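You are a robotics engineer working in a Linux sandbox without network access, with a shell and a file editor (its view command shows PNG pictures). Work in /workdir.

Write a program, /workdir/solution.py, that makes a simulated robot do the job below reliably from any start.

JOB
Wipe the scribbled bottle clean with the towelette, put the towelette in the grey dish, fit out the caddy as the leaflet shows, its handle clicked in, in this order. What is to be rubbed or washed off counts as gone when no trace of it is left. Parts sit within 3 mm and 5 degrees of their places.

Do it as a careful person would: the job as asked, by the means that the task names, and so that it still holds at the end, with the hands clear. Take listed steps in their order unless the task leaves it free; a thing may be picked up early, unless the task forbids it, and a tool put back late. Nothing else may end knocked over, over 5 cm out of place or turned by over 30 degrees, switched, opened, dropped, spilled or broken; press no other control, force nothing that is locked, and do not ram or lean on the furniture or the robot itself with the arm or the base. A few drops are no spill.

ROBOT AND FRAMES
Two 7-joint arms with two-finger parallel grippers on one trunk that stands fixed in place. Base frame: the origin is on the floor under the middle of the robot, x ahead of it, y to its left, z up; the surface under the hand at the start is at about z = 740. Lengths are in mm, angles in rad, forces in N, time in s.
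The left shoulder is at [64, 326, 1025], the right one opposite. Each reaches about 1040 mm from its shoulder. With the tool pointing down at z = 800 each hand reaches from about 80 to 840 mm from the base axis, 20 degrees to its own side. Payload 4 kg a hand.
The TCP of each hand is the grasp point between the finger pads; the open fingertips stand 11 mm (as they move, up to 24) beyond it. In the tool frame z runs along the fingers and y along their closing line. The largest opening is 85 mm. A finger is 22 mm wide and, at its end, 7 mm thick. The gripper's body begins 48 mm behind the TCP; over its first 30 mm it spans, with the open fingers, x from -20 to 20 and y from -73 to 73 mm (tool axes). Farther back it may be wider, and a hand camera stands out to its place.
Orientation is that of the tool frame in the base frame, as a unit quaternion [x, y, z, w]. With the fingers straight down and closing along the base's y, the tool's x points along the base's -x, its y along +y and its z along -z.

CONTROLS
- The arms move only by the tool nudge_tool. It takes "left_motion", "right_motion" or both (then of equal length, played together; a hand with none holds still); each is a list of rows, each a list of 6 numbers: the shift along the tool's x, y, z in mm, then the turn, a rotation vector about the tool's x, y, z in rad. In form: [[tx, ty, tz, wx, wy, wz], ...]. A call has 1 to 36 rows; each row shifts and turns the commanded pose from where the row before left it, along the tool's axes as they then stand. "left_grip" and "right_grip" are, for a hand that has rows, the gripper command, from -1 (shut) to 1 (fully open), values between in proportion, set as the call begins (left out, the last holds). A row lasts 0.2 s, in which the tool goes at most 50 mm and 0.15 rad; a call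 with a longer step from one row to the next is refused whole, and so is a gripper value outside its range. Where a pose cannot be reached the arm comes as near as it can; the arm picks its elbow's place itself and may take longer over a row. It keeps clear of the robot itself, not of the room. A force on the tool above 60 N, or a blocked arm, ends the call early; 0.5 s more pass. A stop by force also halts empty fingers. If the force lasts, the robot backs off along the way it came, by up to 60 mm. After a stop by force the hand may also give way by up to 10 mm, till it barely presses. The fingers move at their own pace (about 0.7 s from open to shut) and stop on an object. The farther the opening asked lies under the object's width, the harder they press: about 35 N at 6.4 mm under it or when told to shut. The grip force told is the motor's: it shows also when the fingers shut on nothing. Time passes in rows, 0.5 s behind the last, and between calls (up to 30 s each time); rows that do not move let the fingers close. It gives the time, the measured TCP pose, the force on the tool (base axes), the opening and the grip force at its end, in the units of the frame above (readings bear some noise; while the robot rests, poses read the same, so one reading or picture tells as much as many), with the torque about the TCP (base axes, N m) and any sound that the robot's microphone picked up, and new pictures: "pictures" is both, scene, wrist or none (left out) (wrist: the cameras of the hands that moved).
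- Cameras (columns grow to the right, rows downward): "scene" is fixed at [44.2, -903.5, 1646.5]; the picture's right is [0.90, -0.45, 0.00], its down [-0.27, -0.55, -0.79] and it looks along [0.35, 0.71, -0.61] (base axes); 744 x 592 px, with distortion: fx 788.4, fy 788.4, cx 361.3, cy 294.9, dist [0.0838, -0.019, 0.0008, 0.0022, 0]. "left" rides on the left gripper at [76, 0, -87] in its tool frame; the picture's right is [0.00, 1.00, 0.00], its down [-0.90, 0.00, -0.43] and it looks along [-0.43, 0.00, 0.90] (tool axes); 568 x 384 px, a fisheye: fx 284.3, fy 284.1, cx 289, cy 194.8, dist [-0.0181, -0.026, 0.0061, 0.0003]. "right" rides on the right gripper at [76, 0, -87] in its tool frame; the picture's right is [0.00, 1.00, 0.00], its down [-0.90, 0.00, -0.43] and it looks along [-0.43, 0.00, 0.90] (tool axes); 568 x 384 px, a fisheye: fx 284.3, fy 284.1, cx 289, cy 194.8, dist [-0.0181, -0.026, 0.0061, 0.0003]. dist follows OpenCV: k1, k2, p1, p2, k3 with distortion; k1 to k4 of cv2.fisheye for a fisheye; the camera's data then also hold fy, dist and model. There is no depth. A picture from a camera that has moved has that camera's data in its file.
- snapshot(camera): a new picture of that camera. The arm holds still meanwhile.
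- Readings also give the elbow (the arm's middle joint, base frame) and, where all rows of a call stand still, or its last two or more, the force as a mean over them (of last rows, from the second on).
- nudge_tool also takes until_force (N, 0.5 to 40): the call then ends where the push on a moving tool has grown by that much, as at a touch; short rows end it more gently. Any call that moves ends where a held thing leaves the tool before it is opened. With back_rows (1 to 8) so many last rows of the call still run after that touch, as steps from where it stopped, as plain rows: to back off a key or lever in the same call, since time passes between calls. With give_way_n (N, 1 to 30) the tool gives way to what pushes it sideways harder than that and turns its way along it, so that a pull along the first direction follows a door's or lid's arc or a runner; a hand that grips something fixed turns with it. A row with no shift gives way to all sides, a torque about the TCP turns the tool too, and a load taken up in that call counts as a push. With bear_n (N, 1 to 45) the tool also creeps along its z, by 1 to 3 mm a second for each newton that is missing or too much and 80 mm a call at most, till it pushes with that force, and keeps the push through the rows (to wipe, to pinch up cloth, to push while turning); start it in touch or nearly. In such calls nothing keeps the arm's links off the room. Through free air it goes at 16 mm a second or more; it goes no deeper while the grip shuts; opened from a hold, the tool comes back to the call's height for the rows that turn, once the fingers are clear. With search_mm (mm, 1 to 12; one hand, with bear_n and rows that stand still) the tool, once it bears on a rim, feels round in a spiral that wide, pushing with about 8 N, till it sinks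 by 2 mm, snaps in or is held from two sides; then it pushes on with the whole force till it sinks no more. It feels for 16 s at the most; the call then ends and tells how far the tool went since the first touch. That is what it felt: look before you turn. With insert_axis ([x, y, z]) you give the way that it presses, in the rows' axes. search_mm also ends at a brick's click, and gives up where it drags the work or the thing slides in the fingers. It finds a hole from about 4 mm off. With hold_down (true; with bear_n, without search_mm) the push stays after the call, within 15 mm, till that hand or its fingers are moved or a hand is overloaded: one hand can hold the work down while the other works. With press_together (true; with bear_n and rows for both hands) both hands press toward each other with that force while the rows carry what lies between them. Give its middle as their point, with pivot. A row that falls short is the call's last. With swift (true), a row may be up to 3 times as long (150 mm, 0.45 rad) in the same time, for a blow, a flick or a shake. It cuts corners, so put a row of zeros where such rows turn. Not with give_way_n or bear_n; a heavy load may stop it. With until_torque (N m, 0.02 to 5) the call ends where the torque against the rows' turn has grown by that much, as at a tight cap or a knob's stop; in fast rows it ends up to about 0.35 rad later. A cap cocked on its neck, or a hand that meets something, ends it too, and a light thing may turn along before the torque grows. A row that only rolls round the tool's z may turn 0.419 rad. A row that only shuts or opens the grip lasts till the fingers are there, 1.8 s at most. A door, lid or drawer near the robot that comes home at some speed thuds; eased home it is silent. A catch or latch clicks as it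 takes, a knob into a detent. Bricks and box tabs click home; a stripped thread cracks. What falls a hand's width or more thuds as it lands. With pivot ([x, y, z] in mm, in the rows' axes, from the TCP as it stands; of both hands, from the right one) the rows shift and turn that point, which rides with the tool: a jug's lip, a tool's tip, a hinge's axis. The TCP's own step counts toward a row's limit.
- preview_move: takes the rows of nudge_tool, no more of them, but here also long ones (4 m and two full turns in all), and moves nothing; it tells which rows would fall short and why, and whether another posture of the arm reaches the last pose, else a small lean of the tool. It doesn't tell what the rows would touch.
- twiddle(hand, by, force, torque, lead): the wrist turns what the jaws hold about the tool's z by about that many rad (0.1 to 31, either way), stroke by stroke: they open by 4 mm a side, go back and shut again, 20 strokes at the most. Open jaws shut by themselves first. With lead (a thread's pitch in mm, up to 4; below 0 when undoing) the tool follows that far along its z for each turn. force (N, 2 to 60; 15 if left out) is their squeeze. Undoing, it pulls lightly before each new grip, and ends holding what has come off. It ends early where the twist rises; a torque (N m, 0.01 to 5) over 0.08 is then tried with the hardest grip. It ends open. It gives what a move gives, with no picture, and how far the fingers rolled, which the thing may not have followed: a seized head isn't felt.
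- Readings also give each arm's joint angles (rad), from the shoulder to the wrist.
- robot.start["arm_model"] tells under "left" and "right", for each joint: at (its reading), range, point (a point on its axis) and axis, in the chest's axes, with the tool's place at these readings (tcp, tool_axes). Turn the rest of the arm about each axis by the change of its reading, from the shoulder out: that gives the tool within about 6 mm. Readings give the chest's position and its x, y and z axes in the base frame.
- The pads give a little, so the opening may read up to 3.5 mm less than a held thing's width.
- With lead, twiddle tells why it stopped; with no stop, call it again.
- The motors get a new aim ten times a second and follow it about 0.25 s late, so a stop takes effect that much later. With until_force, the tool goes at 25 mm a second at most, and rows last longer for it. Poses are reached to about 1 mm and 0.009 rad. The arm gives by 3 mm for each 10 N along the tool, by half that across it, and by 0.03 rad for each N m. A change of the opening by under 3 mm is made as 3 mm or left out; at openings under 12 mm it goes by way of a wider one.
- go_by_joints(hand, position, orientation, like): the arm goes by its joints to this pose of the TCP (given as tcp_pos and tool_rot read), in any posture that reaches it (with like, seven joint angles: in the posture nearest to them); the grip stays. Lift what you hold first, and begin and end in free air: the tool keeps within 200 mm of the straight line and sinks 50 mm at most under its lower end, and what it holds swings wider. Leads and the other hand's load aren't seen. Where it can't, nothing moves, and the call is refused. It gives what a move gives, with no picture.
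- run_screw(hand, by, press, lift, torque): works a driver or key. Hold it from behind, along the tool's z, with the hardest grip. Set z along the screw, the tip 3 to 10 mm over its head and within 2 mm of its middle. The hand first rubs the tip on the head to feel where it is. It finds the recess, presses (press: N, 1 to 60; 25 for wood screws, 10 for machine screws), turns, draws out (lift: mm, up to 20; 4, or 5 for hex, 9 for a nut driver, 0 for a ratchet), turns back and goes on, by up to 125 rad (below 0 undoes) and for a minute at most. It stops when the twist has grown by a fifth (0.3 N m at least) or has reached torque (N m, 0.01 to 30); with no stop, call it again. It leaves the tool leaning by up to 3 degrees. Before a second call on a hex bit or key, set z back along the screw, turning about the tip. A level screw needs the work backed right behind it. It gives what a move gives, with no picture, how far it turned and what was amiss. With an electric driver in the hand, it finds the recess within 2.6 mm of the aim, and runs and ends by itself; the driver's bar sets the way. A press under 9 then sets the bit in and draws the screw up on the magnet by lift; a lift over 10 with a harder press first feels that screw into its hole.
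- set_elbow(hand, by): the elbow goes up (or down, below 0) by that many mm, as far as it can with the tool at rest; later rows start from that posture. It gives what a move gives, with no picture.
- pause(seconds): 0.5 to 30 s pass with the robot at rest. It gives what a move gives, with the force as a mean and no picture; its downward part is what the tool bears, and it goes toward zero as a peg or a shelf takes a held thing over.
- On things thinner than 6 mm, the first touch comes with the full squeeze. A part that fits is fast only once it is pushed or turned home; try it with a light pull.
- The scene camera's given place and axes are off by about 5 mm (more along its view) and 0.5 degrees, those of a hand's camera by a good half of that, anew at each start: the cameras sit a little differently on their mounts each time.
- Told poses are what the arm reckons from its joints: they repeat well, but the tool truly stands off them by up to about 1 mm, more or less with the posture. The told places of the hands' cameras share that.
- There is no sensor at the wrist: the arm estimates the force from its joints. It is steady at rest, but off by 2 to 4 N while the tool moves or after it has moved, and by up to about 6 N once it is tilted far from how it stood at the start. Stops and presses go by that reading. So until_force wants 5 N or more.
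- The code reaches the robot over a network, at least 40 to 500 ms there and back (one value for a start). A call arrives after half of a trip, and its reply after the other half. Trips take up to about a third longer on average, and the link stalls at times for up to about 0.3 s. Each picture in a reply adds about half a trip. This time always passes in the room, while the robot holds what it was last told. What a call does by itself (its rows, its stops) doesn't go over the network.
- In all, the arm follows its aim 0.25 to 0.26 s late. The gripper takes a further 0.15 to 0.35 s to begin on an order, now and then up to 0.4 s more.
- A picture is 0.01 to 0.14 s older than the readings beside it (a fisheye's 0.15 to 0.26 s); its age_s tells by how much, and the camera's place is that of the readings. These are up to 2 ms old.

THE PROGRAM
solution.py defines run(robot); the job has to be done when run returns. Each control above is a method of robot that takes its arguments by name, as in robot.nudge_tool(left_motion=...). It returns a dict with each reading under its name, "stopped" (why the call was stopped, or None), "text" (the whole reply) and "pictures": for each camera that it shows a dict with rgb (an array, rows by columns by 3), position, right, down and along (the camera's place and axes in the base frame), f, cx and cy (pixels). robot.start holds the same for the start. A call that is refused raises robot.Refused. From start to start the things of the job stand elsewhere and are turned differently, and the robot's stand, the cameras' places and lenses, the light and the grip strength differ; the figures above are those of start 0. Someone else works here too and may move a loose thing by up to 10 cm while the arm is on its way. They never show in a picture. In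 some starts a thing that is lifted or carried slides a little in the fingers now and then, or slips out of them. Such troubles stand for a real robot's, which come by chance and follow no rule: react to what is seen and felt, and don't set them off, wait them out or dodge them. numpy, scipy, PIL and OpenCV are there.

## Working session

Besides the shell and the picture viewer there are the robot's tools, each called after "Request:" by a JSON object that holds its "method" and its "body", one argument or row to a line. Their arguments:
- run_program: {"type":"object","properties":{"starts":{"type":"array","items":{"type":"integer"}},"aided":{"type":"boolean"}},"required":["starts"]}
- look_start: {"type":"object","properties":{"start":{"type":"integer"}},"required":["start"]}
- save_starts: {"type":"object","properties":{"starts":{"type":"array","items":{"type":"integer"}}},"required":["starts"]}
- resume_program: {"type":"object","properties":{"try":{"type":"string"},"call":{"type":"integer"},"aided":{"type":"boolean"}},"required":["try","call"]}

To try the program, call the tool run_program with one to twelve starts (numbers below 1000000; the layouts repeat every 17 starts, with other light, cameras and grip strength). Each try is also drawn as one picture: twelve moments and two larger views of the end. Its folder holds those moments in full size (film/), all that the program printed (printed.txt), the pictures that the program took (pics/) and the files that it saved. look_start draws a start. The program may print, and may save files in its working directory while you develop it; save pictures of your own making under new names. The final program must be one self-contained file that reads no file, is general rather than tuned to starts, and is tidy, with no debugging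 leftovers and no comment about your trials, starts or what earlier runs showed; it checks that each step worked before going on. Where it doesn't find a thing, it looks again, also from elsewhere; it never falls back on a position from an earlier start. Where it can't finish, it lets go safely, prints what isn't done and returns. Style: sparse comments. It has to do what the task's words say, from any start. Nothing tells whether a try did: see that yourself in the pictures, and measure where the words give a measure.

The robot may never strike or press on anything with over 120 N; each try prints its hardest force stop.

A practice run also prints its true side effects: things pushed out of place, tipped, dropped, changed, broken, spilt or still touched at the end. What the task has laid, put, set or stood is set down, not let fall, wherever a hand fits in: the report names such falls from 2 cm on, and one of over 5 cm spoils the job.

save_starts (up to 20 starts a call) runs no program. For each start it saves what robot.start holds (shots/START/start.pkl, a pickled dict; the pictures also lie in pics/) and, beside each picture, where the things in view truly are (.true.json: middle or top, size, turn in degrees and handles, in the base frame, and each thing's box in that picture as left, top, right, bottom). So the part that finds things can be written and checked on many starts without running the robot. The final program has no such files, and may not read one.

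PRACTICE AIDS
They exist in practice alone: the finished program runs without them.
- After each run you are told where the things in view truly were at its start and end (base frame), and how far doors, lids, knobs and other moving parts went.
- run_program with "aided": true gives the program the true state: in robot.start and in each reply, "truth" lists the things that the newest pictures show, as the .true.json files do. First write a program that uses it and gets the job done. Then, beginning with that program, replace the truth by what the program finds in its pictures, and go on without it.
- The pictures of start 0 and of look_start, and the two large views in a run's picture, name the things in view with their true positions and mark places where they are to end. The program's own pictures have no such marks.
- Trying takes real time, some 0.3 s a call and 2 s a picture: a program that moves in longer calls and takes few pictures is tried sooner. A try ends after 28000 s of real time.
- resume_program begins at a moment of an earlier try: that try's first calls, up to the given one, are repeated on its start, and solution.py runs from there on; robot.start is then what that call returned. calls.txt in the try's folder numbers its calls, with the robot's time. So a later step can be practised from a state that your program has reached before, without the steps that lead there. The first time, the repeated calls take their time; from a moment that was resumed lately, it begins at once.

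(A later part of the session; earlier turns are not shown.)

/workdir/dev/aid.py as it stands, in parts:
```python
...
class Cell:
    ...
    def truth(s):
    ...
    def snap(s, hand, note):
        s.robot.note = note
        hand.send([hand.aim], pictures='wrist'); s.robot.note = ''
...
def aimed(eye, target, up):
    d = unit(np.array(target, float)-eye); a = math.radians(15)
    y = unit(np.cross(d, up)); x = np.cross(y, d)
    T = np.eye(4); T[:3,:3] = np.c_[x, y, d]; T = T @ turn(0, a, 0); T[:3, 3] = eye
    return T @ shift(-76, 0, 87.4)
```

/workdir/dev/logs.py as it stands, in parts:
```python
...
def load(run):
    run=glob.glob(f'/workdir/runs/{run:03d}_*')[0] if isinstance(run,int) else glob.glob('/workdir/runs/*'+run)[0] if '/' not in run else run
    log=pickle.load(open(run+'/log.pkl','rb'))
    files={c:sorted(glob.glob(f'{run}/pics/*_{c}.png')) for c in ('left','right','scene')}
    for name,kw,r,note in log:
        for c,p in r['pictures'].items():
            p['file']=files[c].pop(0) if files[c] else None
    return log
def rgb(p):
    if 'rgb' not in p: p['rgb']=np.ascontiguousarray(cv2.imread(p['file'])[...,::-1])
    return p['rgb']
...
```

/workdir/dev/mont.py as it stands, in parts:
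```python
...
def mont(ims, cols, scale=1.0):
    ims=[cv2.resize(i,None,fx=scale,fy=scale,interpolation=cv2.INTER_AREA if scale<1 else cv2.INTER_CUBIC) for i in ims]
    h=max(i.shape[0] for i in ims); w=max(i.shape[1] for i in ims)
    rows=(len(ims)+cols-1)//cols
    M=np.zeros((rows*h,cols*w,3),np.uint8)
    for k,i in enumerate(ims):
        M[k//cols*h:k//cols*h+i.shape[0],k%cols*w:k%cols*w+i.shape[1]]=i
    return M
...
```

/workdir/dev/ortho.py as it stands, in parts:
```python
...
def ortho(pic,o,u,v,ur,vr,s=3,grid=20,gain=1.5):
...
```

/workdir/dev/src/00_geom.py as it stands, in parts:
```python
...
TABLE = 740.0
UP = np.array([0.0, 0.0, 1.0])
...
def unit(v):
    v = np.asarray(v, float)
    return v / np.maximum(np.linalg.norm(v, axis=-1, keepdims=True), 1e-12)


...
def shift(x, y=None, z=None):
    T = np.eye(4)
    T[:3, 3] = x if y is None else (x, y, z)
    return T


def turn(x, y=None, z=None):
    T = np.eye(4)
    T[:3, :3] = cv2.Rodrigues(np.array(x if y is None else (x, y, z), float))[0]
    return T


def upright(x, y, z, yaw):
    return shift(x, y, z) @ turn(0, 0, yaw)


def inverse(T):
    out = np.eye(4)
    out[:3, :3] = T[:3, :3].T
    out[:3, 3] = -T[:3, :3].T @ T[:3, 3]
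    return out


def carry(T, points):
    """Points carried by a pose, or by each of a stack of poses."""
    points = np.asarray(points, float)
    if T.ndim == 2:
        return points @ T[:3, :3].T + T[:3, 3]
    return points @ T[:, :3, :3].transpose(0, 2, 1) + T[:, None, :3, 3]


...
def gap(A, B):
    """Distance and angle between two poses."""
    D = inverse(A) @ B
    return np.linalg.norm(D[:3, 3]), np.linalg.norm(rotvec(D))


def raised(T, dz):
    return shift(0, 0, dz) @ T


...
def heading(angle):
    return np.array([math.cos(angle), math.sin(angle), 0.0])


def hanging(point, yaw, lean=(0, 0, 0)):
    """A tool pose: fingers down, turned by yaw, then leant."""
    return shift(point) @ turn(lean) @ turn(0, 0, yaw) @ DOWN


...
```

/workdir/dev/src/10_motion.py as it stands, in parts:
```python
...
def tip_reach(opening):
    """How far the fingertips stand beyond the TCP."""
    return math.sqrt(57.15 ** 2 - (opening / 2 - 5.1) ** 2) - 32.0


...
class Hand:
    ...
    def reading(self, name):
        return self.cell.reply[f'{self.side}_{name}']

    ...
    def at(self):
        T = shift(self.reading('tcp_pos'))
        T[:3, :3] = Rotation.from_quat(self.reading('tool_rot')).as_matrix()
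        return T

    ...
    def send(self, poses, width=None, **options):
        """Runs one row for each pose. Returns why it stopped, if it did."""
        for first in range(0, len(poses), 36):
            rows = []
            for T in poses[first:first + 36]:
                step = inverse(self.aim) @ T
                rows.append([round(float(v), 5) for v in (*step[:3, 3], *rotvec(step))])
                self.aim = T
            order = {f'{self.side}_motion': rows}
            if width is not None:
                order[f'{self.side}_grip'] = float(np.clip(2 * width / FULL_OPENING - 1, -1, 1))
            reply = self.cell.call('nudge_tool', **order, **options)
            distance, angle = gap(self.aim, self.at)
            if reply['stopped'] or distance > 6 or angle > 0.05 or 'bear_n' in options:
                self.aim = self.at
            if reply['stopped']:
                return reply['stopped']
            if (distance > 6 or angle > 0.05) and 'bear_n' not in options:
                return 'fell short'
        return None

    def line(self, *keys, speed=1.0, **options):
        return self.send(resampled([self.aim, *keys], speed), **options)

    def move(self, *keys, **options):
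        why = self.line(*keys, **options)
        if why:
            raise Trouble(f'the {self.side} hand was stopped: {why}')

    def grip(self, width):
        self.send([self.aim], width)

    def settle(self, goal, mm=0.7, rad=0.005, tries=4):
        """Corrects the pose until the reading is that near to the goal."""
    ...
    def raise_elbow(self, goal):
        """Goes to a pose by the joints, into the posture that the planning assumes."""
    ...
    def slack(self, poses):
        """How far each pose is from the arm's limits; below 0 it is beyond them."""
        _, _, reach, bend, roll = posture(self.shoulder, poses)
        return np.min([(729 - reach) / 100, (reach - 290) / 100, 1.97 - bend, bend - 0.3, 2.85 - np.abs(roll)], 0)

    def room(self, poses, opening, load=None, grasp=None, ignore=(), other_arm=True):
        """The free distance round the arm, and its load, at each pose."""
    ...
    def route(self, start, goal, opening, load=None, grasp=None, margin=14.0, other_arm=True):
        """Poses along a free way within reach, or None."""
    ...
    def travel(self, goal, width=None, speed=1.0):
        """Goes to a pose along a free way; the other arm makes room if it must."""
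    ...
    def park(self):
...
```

View /tmp/a.png

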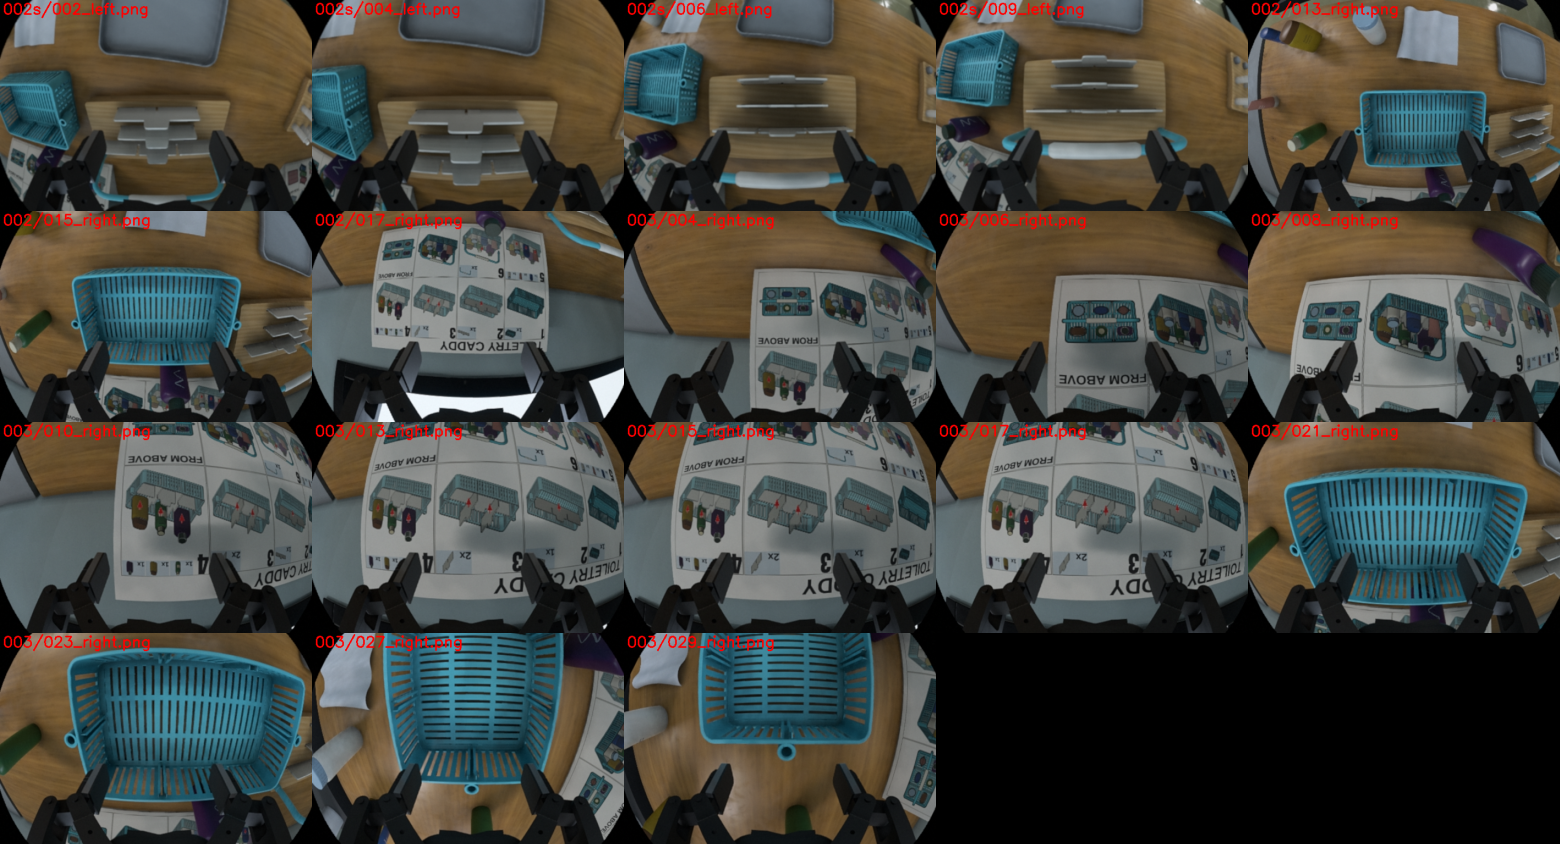

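```bash
cd /workdir && python3 - <<'E'
import sys,math,json,glob; sys.path.insert(0,'dev')
from logs import *; from mont import mont; from ortho import *
def P(f):
    p=json.load(open(f+'.json')); p['rgb']=cv2.imread(f+'.png')[...,::-1].copy(); return p
a=math.radians(-87); u=np.array((math.cos(a),math.sin(a),0)); v=np.array((math.sin(a),-math.cos(a),0))
A=ortho(P('runs/002_start0/pics/015_right'),(552,113,810),u,v,(-140,140),(-82,82),s=3.4,grid=10,gain=1.2)
B=ortho(P('runs/003_start0/pics/029_right'),(552,113,810),u,v,(90,140),(-35,35),s=8,grid=10,gain=1.2)
C=ortho(P('runs/002_start0/pics/004_left'),np.array((552,113,740))-u*124,v,(0,0,-1),(-85,85),(-85,10),s=4,grid=10,gain=1.6)
a=math.radians(-82); u=np.array((math.cos(a),math.sin(a),0))
D=ortho(P('runs/002_start0/pics/002_left'),(640,419,746),u,(0,0,-1),(-140,140),(-150,10),s=2.6,grid=10,gain=1.3)
M=np.zeros((1000,1450,3),np.uint8)
M[:A.shape[0],:A.shape[1]]=A; M[:B.shape[0],980:980+B.shape[1]]=B; M[570:570+C.shape[0],:C.shape[1]]=C; M[570:570+D.shape[0],700:700+D.shape[1]]=D
cv2.imwrite('/tmp/a.png',M)
log=load('007_start7')
print([(i,n) for i,(a,b,c,n) in enumerate(log) if 'handle' in n])
E
```

```text
[(154, 'hover carrying handle'), (157, 'at carrying handle'), (159, 'closed carrying handle'), (163, 'side carrying handle 90'), (165, 'side carrying handle 180')]
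```

View /tmp/a.png

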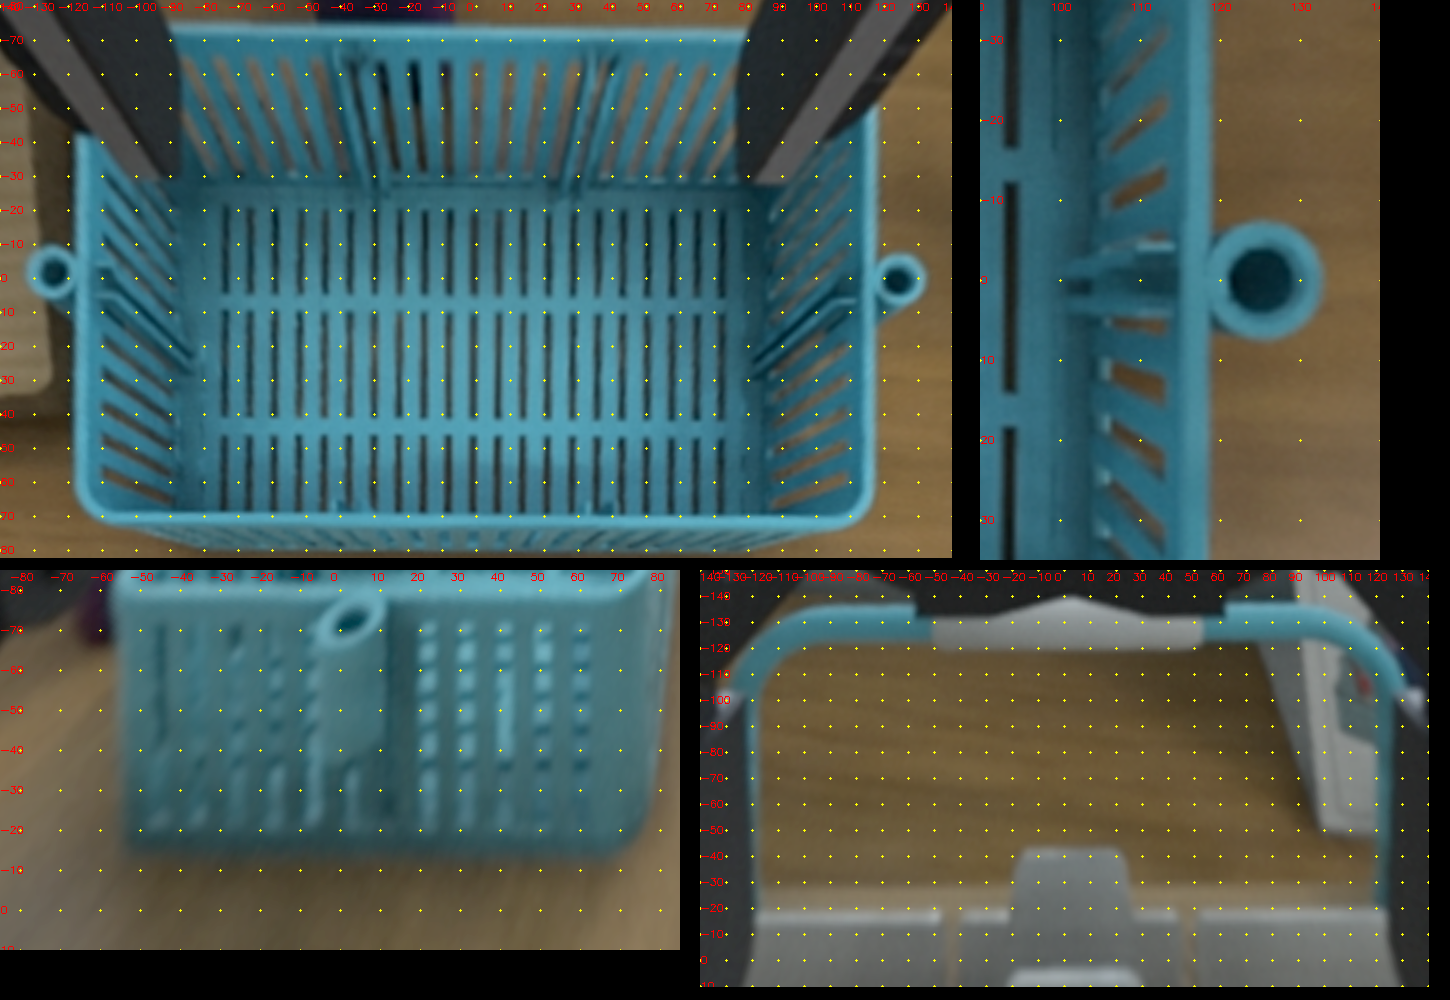

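```bash
cd /workdir && python3 - <<'E'
import sys,math,json,glob; sys.path.insert(0,'dev')
from logs import *; from mont import mont; from ortho import *
log=load('007_start7'); ims=[]
for i in (154,159,163,165):
    r=log[i][2]
    for c,p in r['pictures'].items():
        im=rgb(p)[...,::-1].copy(); cv2.putText(im,f'{i} {c}',(5,20),0,.6,(0,0,255),2); ims.append(im)
    print(i,[t for t in r['truth'] if 'handle' in t['name']])
cv2.imwrite('/tmp/a.png',mont(ims,3,0.9))
E
```

```text
154 [{'name': 'carrying handle', 'centre': [669.0, 455.0, 816.0], 'size': [263.0, 18.0, 139.0], 'yaw': -94.0, 'tilt': 7, 'foot_top_z': [746.0, 886.0]}]
159 [{'name': 'carrying handle', 'centre': [662.0, 455.0, 816.0], 'size': [263.0, 18.0, 139.0], 'yaw': -94.0, 'tilt': 0, 'foot_top_z': [746.0, 885.0]}]
163 [{'name': 'carrying handle', 'centre': [469.0, 120.0, 970.0], 'size': [263.0, 18.0, 139.0], 'yaw': 90.0, 'tilt': 0, 'foot_top_z': [900.0, 1040.0]}]
165 [{'name': 'carrying handle', 'centre': [470.0, 120.0, 970.0], 'size': [263.0, 18.0, 139.0], 'yaw': 180.0, 'tilt': 0, 'foot_top_z': [900.0, 1039.0]}]
```

View /tmp/a.png

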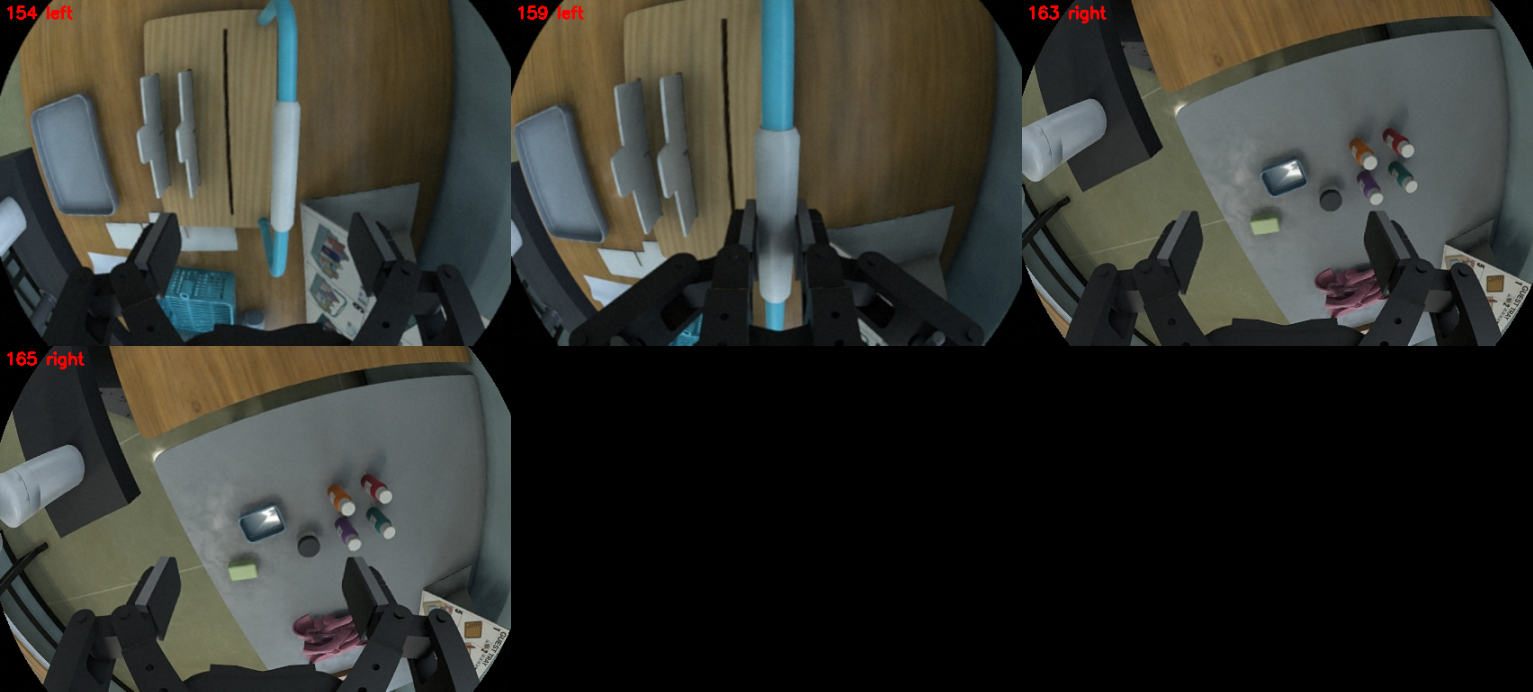

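```bash
cd /workdir && python3 - <<'E'
s=open('dev/src/10_motion.py').read()
old=s[s.index("            distance, angle = gap(self.aim, self.at)\n            if reply['stopped'] or"):s.index("        return None\n\n    def line")]
new="""            why = reply['stopped'] or ('out of reach' in reply['text'] and 'out of reach')
            distance, angle = gap(self.aim, self.at)
            if why or distance > 2.2 or angle > 0.02:
                self.aim = self.at
            if why:
                return why
"""
s=s.replace(old,new); open('dev/src/10_motion.py','w').write(s)
E
cat > dev/e4.py <<'E'
def tr(c, n): return [(t['centre'], t.get('yaw'), t.get('tilt'), t.get('foot_top_z', t.get('top_z'))) for t in c.reply['truth'] if t['name'][:6] == n[:6] and 'centre' in t]
def heard(c): return [l for l in c.reply['text'].split('\n') if not l.startswith(('left', 'right', 'chest', 'time'))]
def pick_best(hand, th, gs):
    return max(gs, key=lambda g: hand.slack(np.array([th.pose @ g, raised(th.pose @ g, 60)])).min())
def frame(p, x, z):
    T = shift(p); T[:3, :3] = np.c_[x, np.cross(z, x), z]; return T
def wipe(c):
    L, R = c.left, c.right
    cl = [t for t in c.reply['truth'] if t['name'] == 'towelette'][0]['centre']
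    T = hanging((cl[0], cl[1], TABLE+tip_reach(50)+3), math.radians(180))
    L.travel(raised(T, 130), width=50); c.snap(L, 'cloth')
    L.move(T); f0 = L.force
    L.send([L.aim]*5, bear_n=6)
    L.send([L.aim]*6, width=0, bear_n=6); print('shut', L.at[:3, 3], L.force-f0, L.opening, L.reading('finger_force'))
    L.move(raised(L.aim, 120), speed=.6); c.snap(L, 'cloth up'); print(L.opening, tr(c, 'towelette'))
    L.park()
    th = c.things['scribbled bottle']
    al = math.radians(25); ca, sa = math.cos(al), math.sin(al)
    g = frame((0, 0, 98), (0, -ca, -sa), (0, sa, -ca)); T = th.pose @ g
    def W(B, x, zz, h, spin=0., tau=.3):
        return B @ shift(x, -16-h, zz) @ frame((0, 0, 0), (0, 0, -1), (0, 1, 0)) @ turn(0, -tau, 0) @ turn(0, 0, spin) @ shift(0, 0, -tip_reach(3))
    best = []
    for x in range(330, 560, 30):
        for y in range(-200, 200, 30):
            for be in range(-130, -30, 15):
                B = frame((x, y, TABLE+16), np.cross(-UP, heading(math.radians(be))), heading(math.radians(be))) @ shift(0, 0, -60)
                sl = R.slack((B @ g)[None])[0]
                if sl < 0.05: continue
                rm = R.room((raised(B, 16) @ g)[None], 60, th, g, other_arm=False)[0]
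                for spin in (0, .5, -.5):
                    Ws = np.array([W(B, 0, z, 10, spin) for z in (35, 90)])
                    best.append((min(sl, L.slack(Ws).min(), rm/30, L.room(Ws, 3, ignore=[th], other_arm=False).min()/40), x, y, be, spin, B))
    sc, x, y, be, spin, B = max(best, key=lambda b: b[0]); print('station', sc, x, y, be, spin)
    print('slack', R.slack(T[None]), R.room(T[None], 68, ignore=[th]))
    R.travel(T @ shift(0, 0, -80), width=68); R.move(T, speed=.5); R.grip(0); print('held', R.opening); c.snap(R, 'held')
    R.load, R.grasp = th, g
    R.move(raised(T, 20), speed=.4)
    R.travel(raised(B, 25) @ g); c.snap(R, 'station'); print(tr(c, 'scribbled'))
    print(R.line(raised(B, -2) @ g, until_force=5), R.at[:3, 3]-(B @ g)[:3, 3]); c.snap(R, 'laid'); print(tr(c, 'scribbled'))
    way = L.route(L.aim, W(B, 0, 30, 110, spin), 3, other_arm=False); L.move(*way); c.snap(L, 'look')
    def look(tag):
        L.move(W(B, 0, 50, 70, spin), W(B, 0, -40, 100, spin), speed=.6); c.snap(L, 'face '+tag); c.snap(R, 'face '+tag); print(tr(c, 'scribbled'), tr(c, 'towel'), L.opening)
    look('0')
    for k, force in enumerate((4, 7, 10)):
        L.move(W(B, 0, 50, 70, spin), W(B, 0, 50, 18, spin), speed=.4); f0 = L.force; r0 = R.force
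        print(L.line(W(B, 0, 50, -6, spin), until_force=5), carry(inverse(B), L.at[:3, 3]), L.force-f0, R.force-r0); c.snap(R, 'touch')
        for x in (-10, 0, 10):
            h = -carry(inverse(B) @ L.aim, (0, 0, tip_reach(3)))[1]-16
            keys = [W(B, x, zz, h, spin) for zz in (50, 80, 28, 80, 28, 50)]
            print(L.line(*keys, speed=.3, bear_n=force), round(h, 1), carry(inverse(B) @ L.at, (0, 0, tip_reach(3))), L.force-f0, R.force-r0, L.opening, heard(c))
        c.snap(R, 'rubbed'); look(str(k+1))
    L.park()
    R.move(raised(R.aim, 25)); R.travel(raised(T, 20)); c.snap(R, 'erect'); print(tr(c, 'scribbled'))
    R.line(raised(T, -3), until_force=5); R.grip(68); R.load = None; R.move(R.aim @ shift(0, 0, -80)); c.snap(R, 'back'); print(tr(c, 'scribbled'))
    d = c.things['grey dish'].pose[:3, 3]
    T = hanging((d[0], d[1], 743+tip_reach(3)+8), math.pi)
    L.travel(raised(T, 90)); c.snap(L, 'dish'); print(tr(c, 'towel')); L.move(T, speed=.3); c.snap(L, 'dish'); print(tr(c, 'towel'))
    L.grip(50); L.move(raised(T, 120), speed=.5); c.snap(L, 'dish'); print([t for t in c.reply['truth'] if t['name'] == 'towelette'])
def fit(c):
    L, R = c.left, c.right
    cad = c.things['toiletry caddy']
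    for n, G in (('long divider', shift(0, 0, 3)), ('short divider1', upright(38, 0, 3, math.pi/2)), ('short divider0', upright(-38, 0, 3, math.pi/2))):
        th = c.things[n]
        g = pick_best(L, th, [hanging((0, 0, 59+tip_reach(37)), a) for a in (math.pi/2, -math.pi/2)]); T = th.pose @ g
        L.travel(raised(T, 90), width=52); c.snap(L, 'hover '+n)
        L.move(T, speed=.4); L.grip(0); print(n, 'closed', L.opening, L.reading('finger_force'), L.force); c.snap(L, 'closed '+n)
        L.load, L.grasp = th, g
        L.move(raised(T, 30), speed=.3); print(L.opening)
        P = max([cad.pose @ G @ turn(0, 0, a) @ g for a in (0, math.pi)], key=lambda P: L.slack(P[None])[0])
        L.travel(raised(P, 90)); L.settle(raised(P, 90)); c.snap(L, 'over '+n); f0 = L.force; print(tr(c, n), L.at[:3, 3])
        for dz in (60, 45, 25, 10, 0, -4):
            why = L.line(raised(P, dz), speed=.3, until_force=8); print('  ', dz, why and why[:40], L.at[:3, 3]-P[:3, 3], L.force-f0, heard(c)[1:])
            if dz == 45: c.snap(L, 'entering '+n)
            if why: break
        L.send([L.aim]*6, bear_n=15); print('   bear', L.at[:3, 3]-P[:3, 3], L.force-f0, heard(c))
        L.grip(52); L.load = None; L.move(raised(L.aim, 90), speed=.6); c.snap(L, 'placed '+n); print(tr(c, n), tr(c, 'toiletry'))
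        th.pose = cad.pose @ G
        t = [t for t in c.reply['truth'] if t['name'] == 'toiletry caddy'][0]; cad.pose = upright(*t['centre'][:2], 740, math.radians(t['yaw']))
    n = 'carrying handle'; th = c.things[n]
    g = pick_best(L, th, [hanging((0, 0, 136), a) for a in (0, math.pi)]); T = th.pose @ g
    L.travel(raised(T, 70), width=40); c.snap(L, 'hover '+n); L.move(T, speed=.4); L.grip(0); print(n, L.opening)
    L.load, L.grasp = th, g; L.move(raised(T, 30), speed=.3)
    P = max([cad.pose @ upright(0, 0, 70, a) @ g for a in (0, math.pi)], key=lambda P: L.slack(P[None])[0])
    L.move(*L.route(L.aim, raised(P, 30), 18, th, g)); L.move(raised(P, 8)); L.settle(raised(P, 8)); c.snap(L, 'over '+n); print(tr(c, n))
    lug = carry(cad.pose, (124.5, 0, 70))
    def watch(off):
        Ts = [aimed(lug+off, lug+(0, 30, 20), up) for up in (UP, -UP, np.cross(unit(off), UP), -np.cross(unit(off), UP))]
        T = max(Ts, key=lambda T: min(R.slack(T[None])[0], R.room(T[None], 85)[0]/50)); print('watch', R.slack(T[None]), R.room(T[None], 85))
        way = R.route(R.aim, T, 85)
        if way: R.move(*way); c.snap(R, 'watch')
    watch(np.array((-150, -60, 130.))); watch(np.array((-40, -140, 140.))); f0 = L.force
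    for dz in (-2, -5, -10, -15, -20, -25, -30, -40):
        why = L.line(raised(P, dz), speed=.3, until_force=8); print('  ', dz, why and why[:40], L.at[:3, 3]-P[:3, 3], L.force-f0)
        if why: break
    c.snap(R, 'watch')
    if L.at[2, 3]-P[2, 3] > -4:
        L.send([L.aim]*3, bear_n=10, search_mm=5); print('   search', L.at[:3, 3]-P[:3, 3], L.force-f0, heard(c)); c.snap(R, 'watch')
    for f in (10, 20, 30, 40):
        L.send([L.aim]*6, bear_n=f); print('   bear', f, L.at[:3, 3]-P[:3, 3], L.force-f0, heard(c))
    c.snap(R, 'watch'); print(tr(c, n), tr(c, 'toiletry'))
    L.grip(40); L.load = None; L.move(raised(L.aim, 70), speed=.6); c.snap(L, 'done'); c.snap(R, 'watch'); print(tr(c, n), tr(c, 'toiletry'))
def run(robot):
    c = Cell(robot); c.truth(); x = round(robot.start['right_tcp_pos'][1])
    c.left.raise_elbow(c.left.rest); c.right.raise_elbow(c.right.rest)
    c.right.travel(hanging((550, -100, 1085), -1.57)); c.snap(c.right, 'survey'); c.truth(); c.right.park(); c.snap(c.left, 'survey'); c.truth()
    if abs(x+25) < 3: wipe(c)
    elif abs(x+16) < 3: fit(c)
E
cat dev/src/00_geom.py dev/src/10_motion.py dev/aid.py dev/e4.py dev/hook.py > solution.py; python3 -c "import solution"
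```

```text
(no output)
```

Request:
{"method": "run_program", "body": {
  "starts": [0,5],
  "aided": true
}}

```text
start 0: the program ran to its end; ended at 173 s after 100 calls; force stops 0; side effects: none; picture: runs/009_start0/film.png
truly, at the start (base frame, mm): towelette middle [353.0, 119.0, 745.0], its own corners [[294.0, 192.0, 740.0], [287.0, 63.0, 741.0], [411.0, 51.0, 742.0], [419.0, 187.0, 740.0]], 92% lying open; scribbled bottle middle [676.0, 154.0, 806.0], turned -114.0 degrees; grey dish top [363.0, 390.0, 743.0], turned -90.0 degrees; toiletry caddy middle [552.0, 113.0, 775.0], turned -87.0 degrees; long divider middle [600.0, 413.0, 783.0], turned -82.0 degrees; short divider middle [521.0, 402.0, 783.0], turned -82.0 degrees; short divider middle [561.0, 407.0, 783.0], turned -82.0 degrees; bath foam bottle middle [361.0, -162.0, 803.0], turned 156.0 degrees; hair oil bottle middle [583.0, -138.0, 804.0], turned 59.0 degrees; talc shaker middle [360.0, 5.0, 797.0], turned 10.0 degrees; hand cream tube middle [515.0, -319.0, 800.0], turned 124.0 degrees; deodorant stick middle [333.0, -277.0, 796.0], turned 79.0 degrees; carrying handle middle [640.0, 419.0, 815.0], turned -82.0 degrees; grey dish middle [363.0, 390.0, 751.0], turned -90.0 degrees; divider stand middle [581.0, 410.0, 752.0], turned -82.0 degrees
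truly, at the end (base frame, mm): towelette middle [353.0, 119.0, 745.0], its own corners [[294.0, 192.0, 740.0], [287.0, 63.0, 741.0], [411.0, 51.0, 742.0], [419.0, 187.0, 740.0]], 92% lying open; scribbled bottle middle [676.0, 154.0, 806.0], turned -114.0 degrees; grey dish top [363.0, 390.0, 743.0], turned -90.0 degrees; toiletry caddy middle [555.0, 112.0, 775.0], turned -85.0 degrees; long divider middle [555.0, 112.0, 782.0], turned -85.0 degrees; short divider middle [552.0, 150.0, 782.0], turned 5.0 degrees; short divider middle [559.0, 74.0, 782.0], turned 5.0 degrees; bath foam bottle middle [361.0, -162.0, 803.0], turned 156.0 degrees; hair oil bottle middle [583.0, -138.0, 804.0], turned 59.0 degrees; talc shaker middle [360.0, 5.0, 797.0], turned 10.0 degrees; hand cream tube middle [515.0, -319.0, 800.0], turned 124.0 degrees; deodorant stick middle [333.0, -277.0, 796.0], turned 79.0 degrees; carrying handle middle [555.0, 112.0, 862.0], turned -85.0 degrees; leaflet middle [825.0, 98.0, 873.0], turned -89.0 degrees; divider stand middle [581.0, 410.0, 752.0], turned -82.0 degrees; grey dish middle [363.0, 390.0, 751.0], turned -90.0 degrees
real 255 cpu 1 [([555.0, 112.0, 862.0], -85.0, 0, [792.0, 931.0])] [([555.0, 112.0, 775.0], -85.0, 0, [740.0, 810.0])]
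[([555.0, 112.0, 862.0], -85.0, 0, [792.0, 931.0])] [([555.0, 112.0, 775.0], -85.0, 0, [740.0, 810.0])]

start 5: the program ran to its end; ended at 60 s after 19 calls; force stops 0; side effects: cd purple is still touched; cd wipe is still touched; picture: runs/009_start5/film.png
truly, at the start (base frame, mm): towelette middle [403.0, 119.0, 745.0], its own corners [[344.0, 192.0, 740.0], [337.0, 63.0, 741.0], [461.0, 51.0, 742.0], [469.0, 187.0, 740.0]], 92% lying open; scribbled bottle middle [391.0, -4.0, 806.0], turned -172.0 degrees; grey dish top [413.0, 390.0, 743.0], turned -90.0 degrees; toiletry caddy middle [553.0, 110.0, 775.0], turned -88.0 degrees; long divider middle [675.0, 417.0, 783.0], turned -106.0 degrees; short divider middle [598.0, 439.0, 783.0], turned -106.0 degrees; short divider middle [636.0, 428.0, 783.0], turned -106.0 degrees; bath foam bottle middle [492.0, -353.0, 803.0], turned -165.0 degrees; hair oil bottle middle [596.0, -87.0, 804.0], turned -102.0 degrees; talc shaker middle [697.0, -86.0, 797.0], turned 7.0 degrees; hand cream tube middle [607.0, -268.0, 800.0], turned -154.0 degrees; deodorant stick middle [419.0, -182.0, 796.0], turned -137.0 degrees; carrying handle middle [713.0, 406.0, 815.0], turned -106.0 degrees; grey dish middle [413.0, 390.0, 751.0], turned -90.0 degrees; divider stand middle [655.0, 423.0, 752.0], turned -106.0 degrees
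truly, at the end (base frame, mm): towelette middle [428.0, 462.0, 1032.0], its own corners [[375.0, 435.0, 1001.0], [395.0, 406.0, 1004.0], [477.0, 499.0, 993.0], [442.0, 528.0, 1007.0]], 31% lying open; scribbled bottle middle [391.0, -5.0, 826.0], turned -172.0 degrees; grey dish top [413.0, 390.0, 743.0], turned -90.0 degrees; toiletry caddy middle [553.0, 110.0, 775.0], turned -88.0 degrees; long divider middle [675.0, 417.0, 783.0], turned -106.0 degrees; short divider middle [598.0, 439.0, 783.0], turned -106.0 degrees; short divider middle [636.0, 428.0, 783.0], turned -106.0 degrees; bath foam bottle middle [492.0, -353.0, 803.0], turned -165.0 degrees; hair oil bottle middle [596.0, -87.0, 804.0], turned -102.0 degrees; talc shaker middle [697.0, -86.0, 797.0], turned 7.0 degrees; hand cream tube middle [607.0, -268.0, 800.0], turned -154.0 degrees; deodorant stick middle [419.0, -182.0, 796.0], turned -137.0 degrees; carrying handle middle [713.0, 406.0, 815.0], turned -106.0 degrees; grey dish middle [413.0, 390.0, 751.0], turned -90.0 degrees; divider stand middle [655.0, 423.0, 752.0], turned -106.0 degrees; rack post middle [518.0, 782.0, 795.0], turned 90.0 degrees
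real 147 cpu 2     raise Trouble(f'no free way for the {self.side} hand')
<run_path>.Trouble: no free way for the right hand
```

```bash
cd /workdir && cat runs/009_start0/out.txt | cut -c1-260; cat runs/009_start5/out.txt | cut -c1-200; python3 - <<'E'
import sys,math,json,glob; sys.path.insert(0,'dev')
from logs import *; from mont import mont; from ortho import *
log=load('009_start0'); ims=[]
for i,(n,kw,r,note) in enumerate(log):
    if note in('watch','done','over carrying handle','over short divider1','entering short divider1','placed short divider0'):
      for c,p in r['pictures'].items():
        im=rgb(p)[...,::-1].copy(); cv2.putText(im,f'{i} {note}',(5,20),0,.6,(0,0,255),2); ims.append(im)
cv2.imwrite('/tmp/a.png',mont(ims,3,0.9))
E
```

```text
long divider closed 38.3 34.1 [0.1 1.9 3.1]
38.3
[([552.0, 113.0, 871.0], -86.0, 0, [833.0, 909.0])] [551.6 112.8 915.4]
   60 None [-0.1  -0.2  59.44] [ 1.3 -2.5  2.2] []
   45 None [ 0.   -0.1  44.64] [ 0.4 -1.2 -0.7] []
   25 None [-0.6   0.1  24.24] [ 0.6 -0.2 -0.5] []
   10 None [-0.6   0.1   9.44] [ 0.1 -1.8 -0.3] []
   0 None [-0.6   0.4   0.54] [-0.4 -1.1  1.9] []
   -4 stopped in row 1 (left hand): the force  [-0.5   0.3   0.64] [ 0.3 -1.8  0. ] []
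   bear [ 0.9  -0.3   0.44] [-2.7 -0.9 13.4] []
[([553.0, 112.0, 782.0], -86.0, 0, [744.0, 820.0])] [([553.0, 113.0, 775.0], -86.0, 0, [740.0, 810.0])]
short divider1 closed 38.3 34.7 [ 2.2  0.6 -0.7]
38.3
[([521.0, 402.0, 783.0], -82.0, 0, [745.0, 821.0]), ([556.0, 75.0, 866.0], 4.0, 0, [828.0, 904.0])] [555.5  75.  915.3]
   60 None [-0.15 -0.19 59.64] [-0.2 -0.5 -1.4] []
   45 None [-0.25 -0.49 45.64] [-3.3 -2.  -0.8] []
   25 None [-0.55  0.11 24.84] [-1.9 -0.4 -0.9] []
   10 None [-0.25 -0.39 10.24] [-2.7 -1.3  0.7] []
   0 stopped in row 1 (left hand): the force  [ 0.25 -0.49  5.84] [-2.8  1.6  0.7] []
   bear [ 0.55 -0.89  5.74] [-6.   3.  12.9] []
[([521.0, 402.0, 783.0], -82.0, 0, [745.0, 821.0]), ([556.0, 74.0, 782.0], 4.0, 0, [744.0, 820.0])] [([553.0, 112.0, 775.0], -86.0, 0, [740.0, 810.0])]
short divider0 closed 38.3 34.5 [-1.1 -0.3  2.2]
38.3
[([550.0, 151.0, 872.0], 5.0, 0, [833.0, 910.0]), ([556.0, 74.0, 782.0], 4.0, 0, [744.0, 820.0])] [550.1 149.9 915.4]
   60 None [-0.15  0.19 59.84] [ 1.1 -2.7  3. ] []
   45 None [-0.15 -0.01 44.64] [ 1.5 -1.4  1.6] []
   25 None [-0.75 -0.11 24.64] [ 1.2 -1.3  2.2] []
   10 None [ 0.05 -0.01  9.44] [ 0.4 -3.2  0.4] []
   0 None [-0.15  0.09  0.34] [-0.7 -1.6  1.6] []
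   -4 stopped in row 1 (left hand): the force  [-0.05 -0.01  0.34] [-0.1 -2.5  1.2] []
   bear [ 0.75 -0.51  0.14] [-2.2 -2.5 14.7] []
[([551.0, 150.0, 782.0], 5.0, 0, [744.0, 820.0]), ([557.0, 74.0, 782.0], 5.0, 0, [744.0, 820.0])] [([554.0, 112.0, 775.0], -85.0, 0, [740.0, 810.0])]
carrying handle 17.7
[([554.0, 113.0, 889.0], -85.0, 0, [819.0, 959.0])]
watch [0.37] [1.44]
watch [0.18] [18.36]
   -2 None [-0.1  0.  -2.8] [ 0.6 -0.5  1. ]
   -5 None [ 0.   0.1 -5. ] [ 0.3  0.9 -0.1]
   -10 None [ -0.1   0.2 -10.8] [-0.1  2.2  0.2]
   -15 None [  0.1   0.2 -15.7] [-2.   0.6  0.5]
   -20 None [  0.5  -0.1 -18.1] [-1.4  2.5  2.8]
   -25 stopped in row 1 (left hand): the force  [  0.5  -0.1 -18.1] [-0.8  2.4  0.3]
   bear 10 [  0.5  -0.2 -18.2] [-2.8  3.4  8.2] []
   bear 20 [  0.8  -0.4 -18.7] [-4.   3.6 18.3] []
   bear 30 [  0.4   0.  -19.7] [-8.3  6.3 29.2] ['heard: snap']
   bear 40 [  0.7  -1.2 -26.7] [-9.   4.4 34.6] []
[([555.0, 112.0, 862.0], -85.0, 0, [792.0, 931.0])] [([555.0, 112.0, 775.0], -85.0, 0, [740.0, 810.0])]
[([555.0, 112.0, 862.0], -85.0, 0, [792.0, 931.0])] [([555.0, 112.0, 775.0], -85.0, 0, [740.0, 810.0])]
shut [404.  118.4 764.1] [-3.2 -2.4  5.3] 2.0 29.9
2.0 [([403.0, 122.0, 847.0], None, None, 885.0)]
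station 0.0884240325707725 510 -200 -130 0.5
slack [0.72] [50.39]
held 52.4
Traceback (most recent call last):
  File "solution.py", line 592, in run
    _run(r)
    ~~~~^^^
  File "solution.py", line 563, in run
    if abs(x+25) < 3: wipe(c)
                      ~~~~^^^
  File "solution.py", line 495, in wipe
    R.travel(raised(B, 25) @ g); c.snap(R, 'station'); print(tr(c, 'scribbled'))
    ~~~~~~~~^^^^^^^^^^^^^^^^^^^
  File "solution.py", line 382, in travel
    raise Trouble(f'no free way for the {self.side} hand')
<run_path>.Trouble: no free way for the right hand
```

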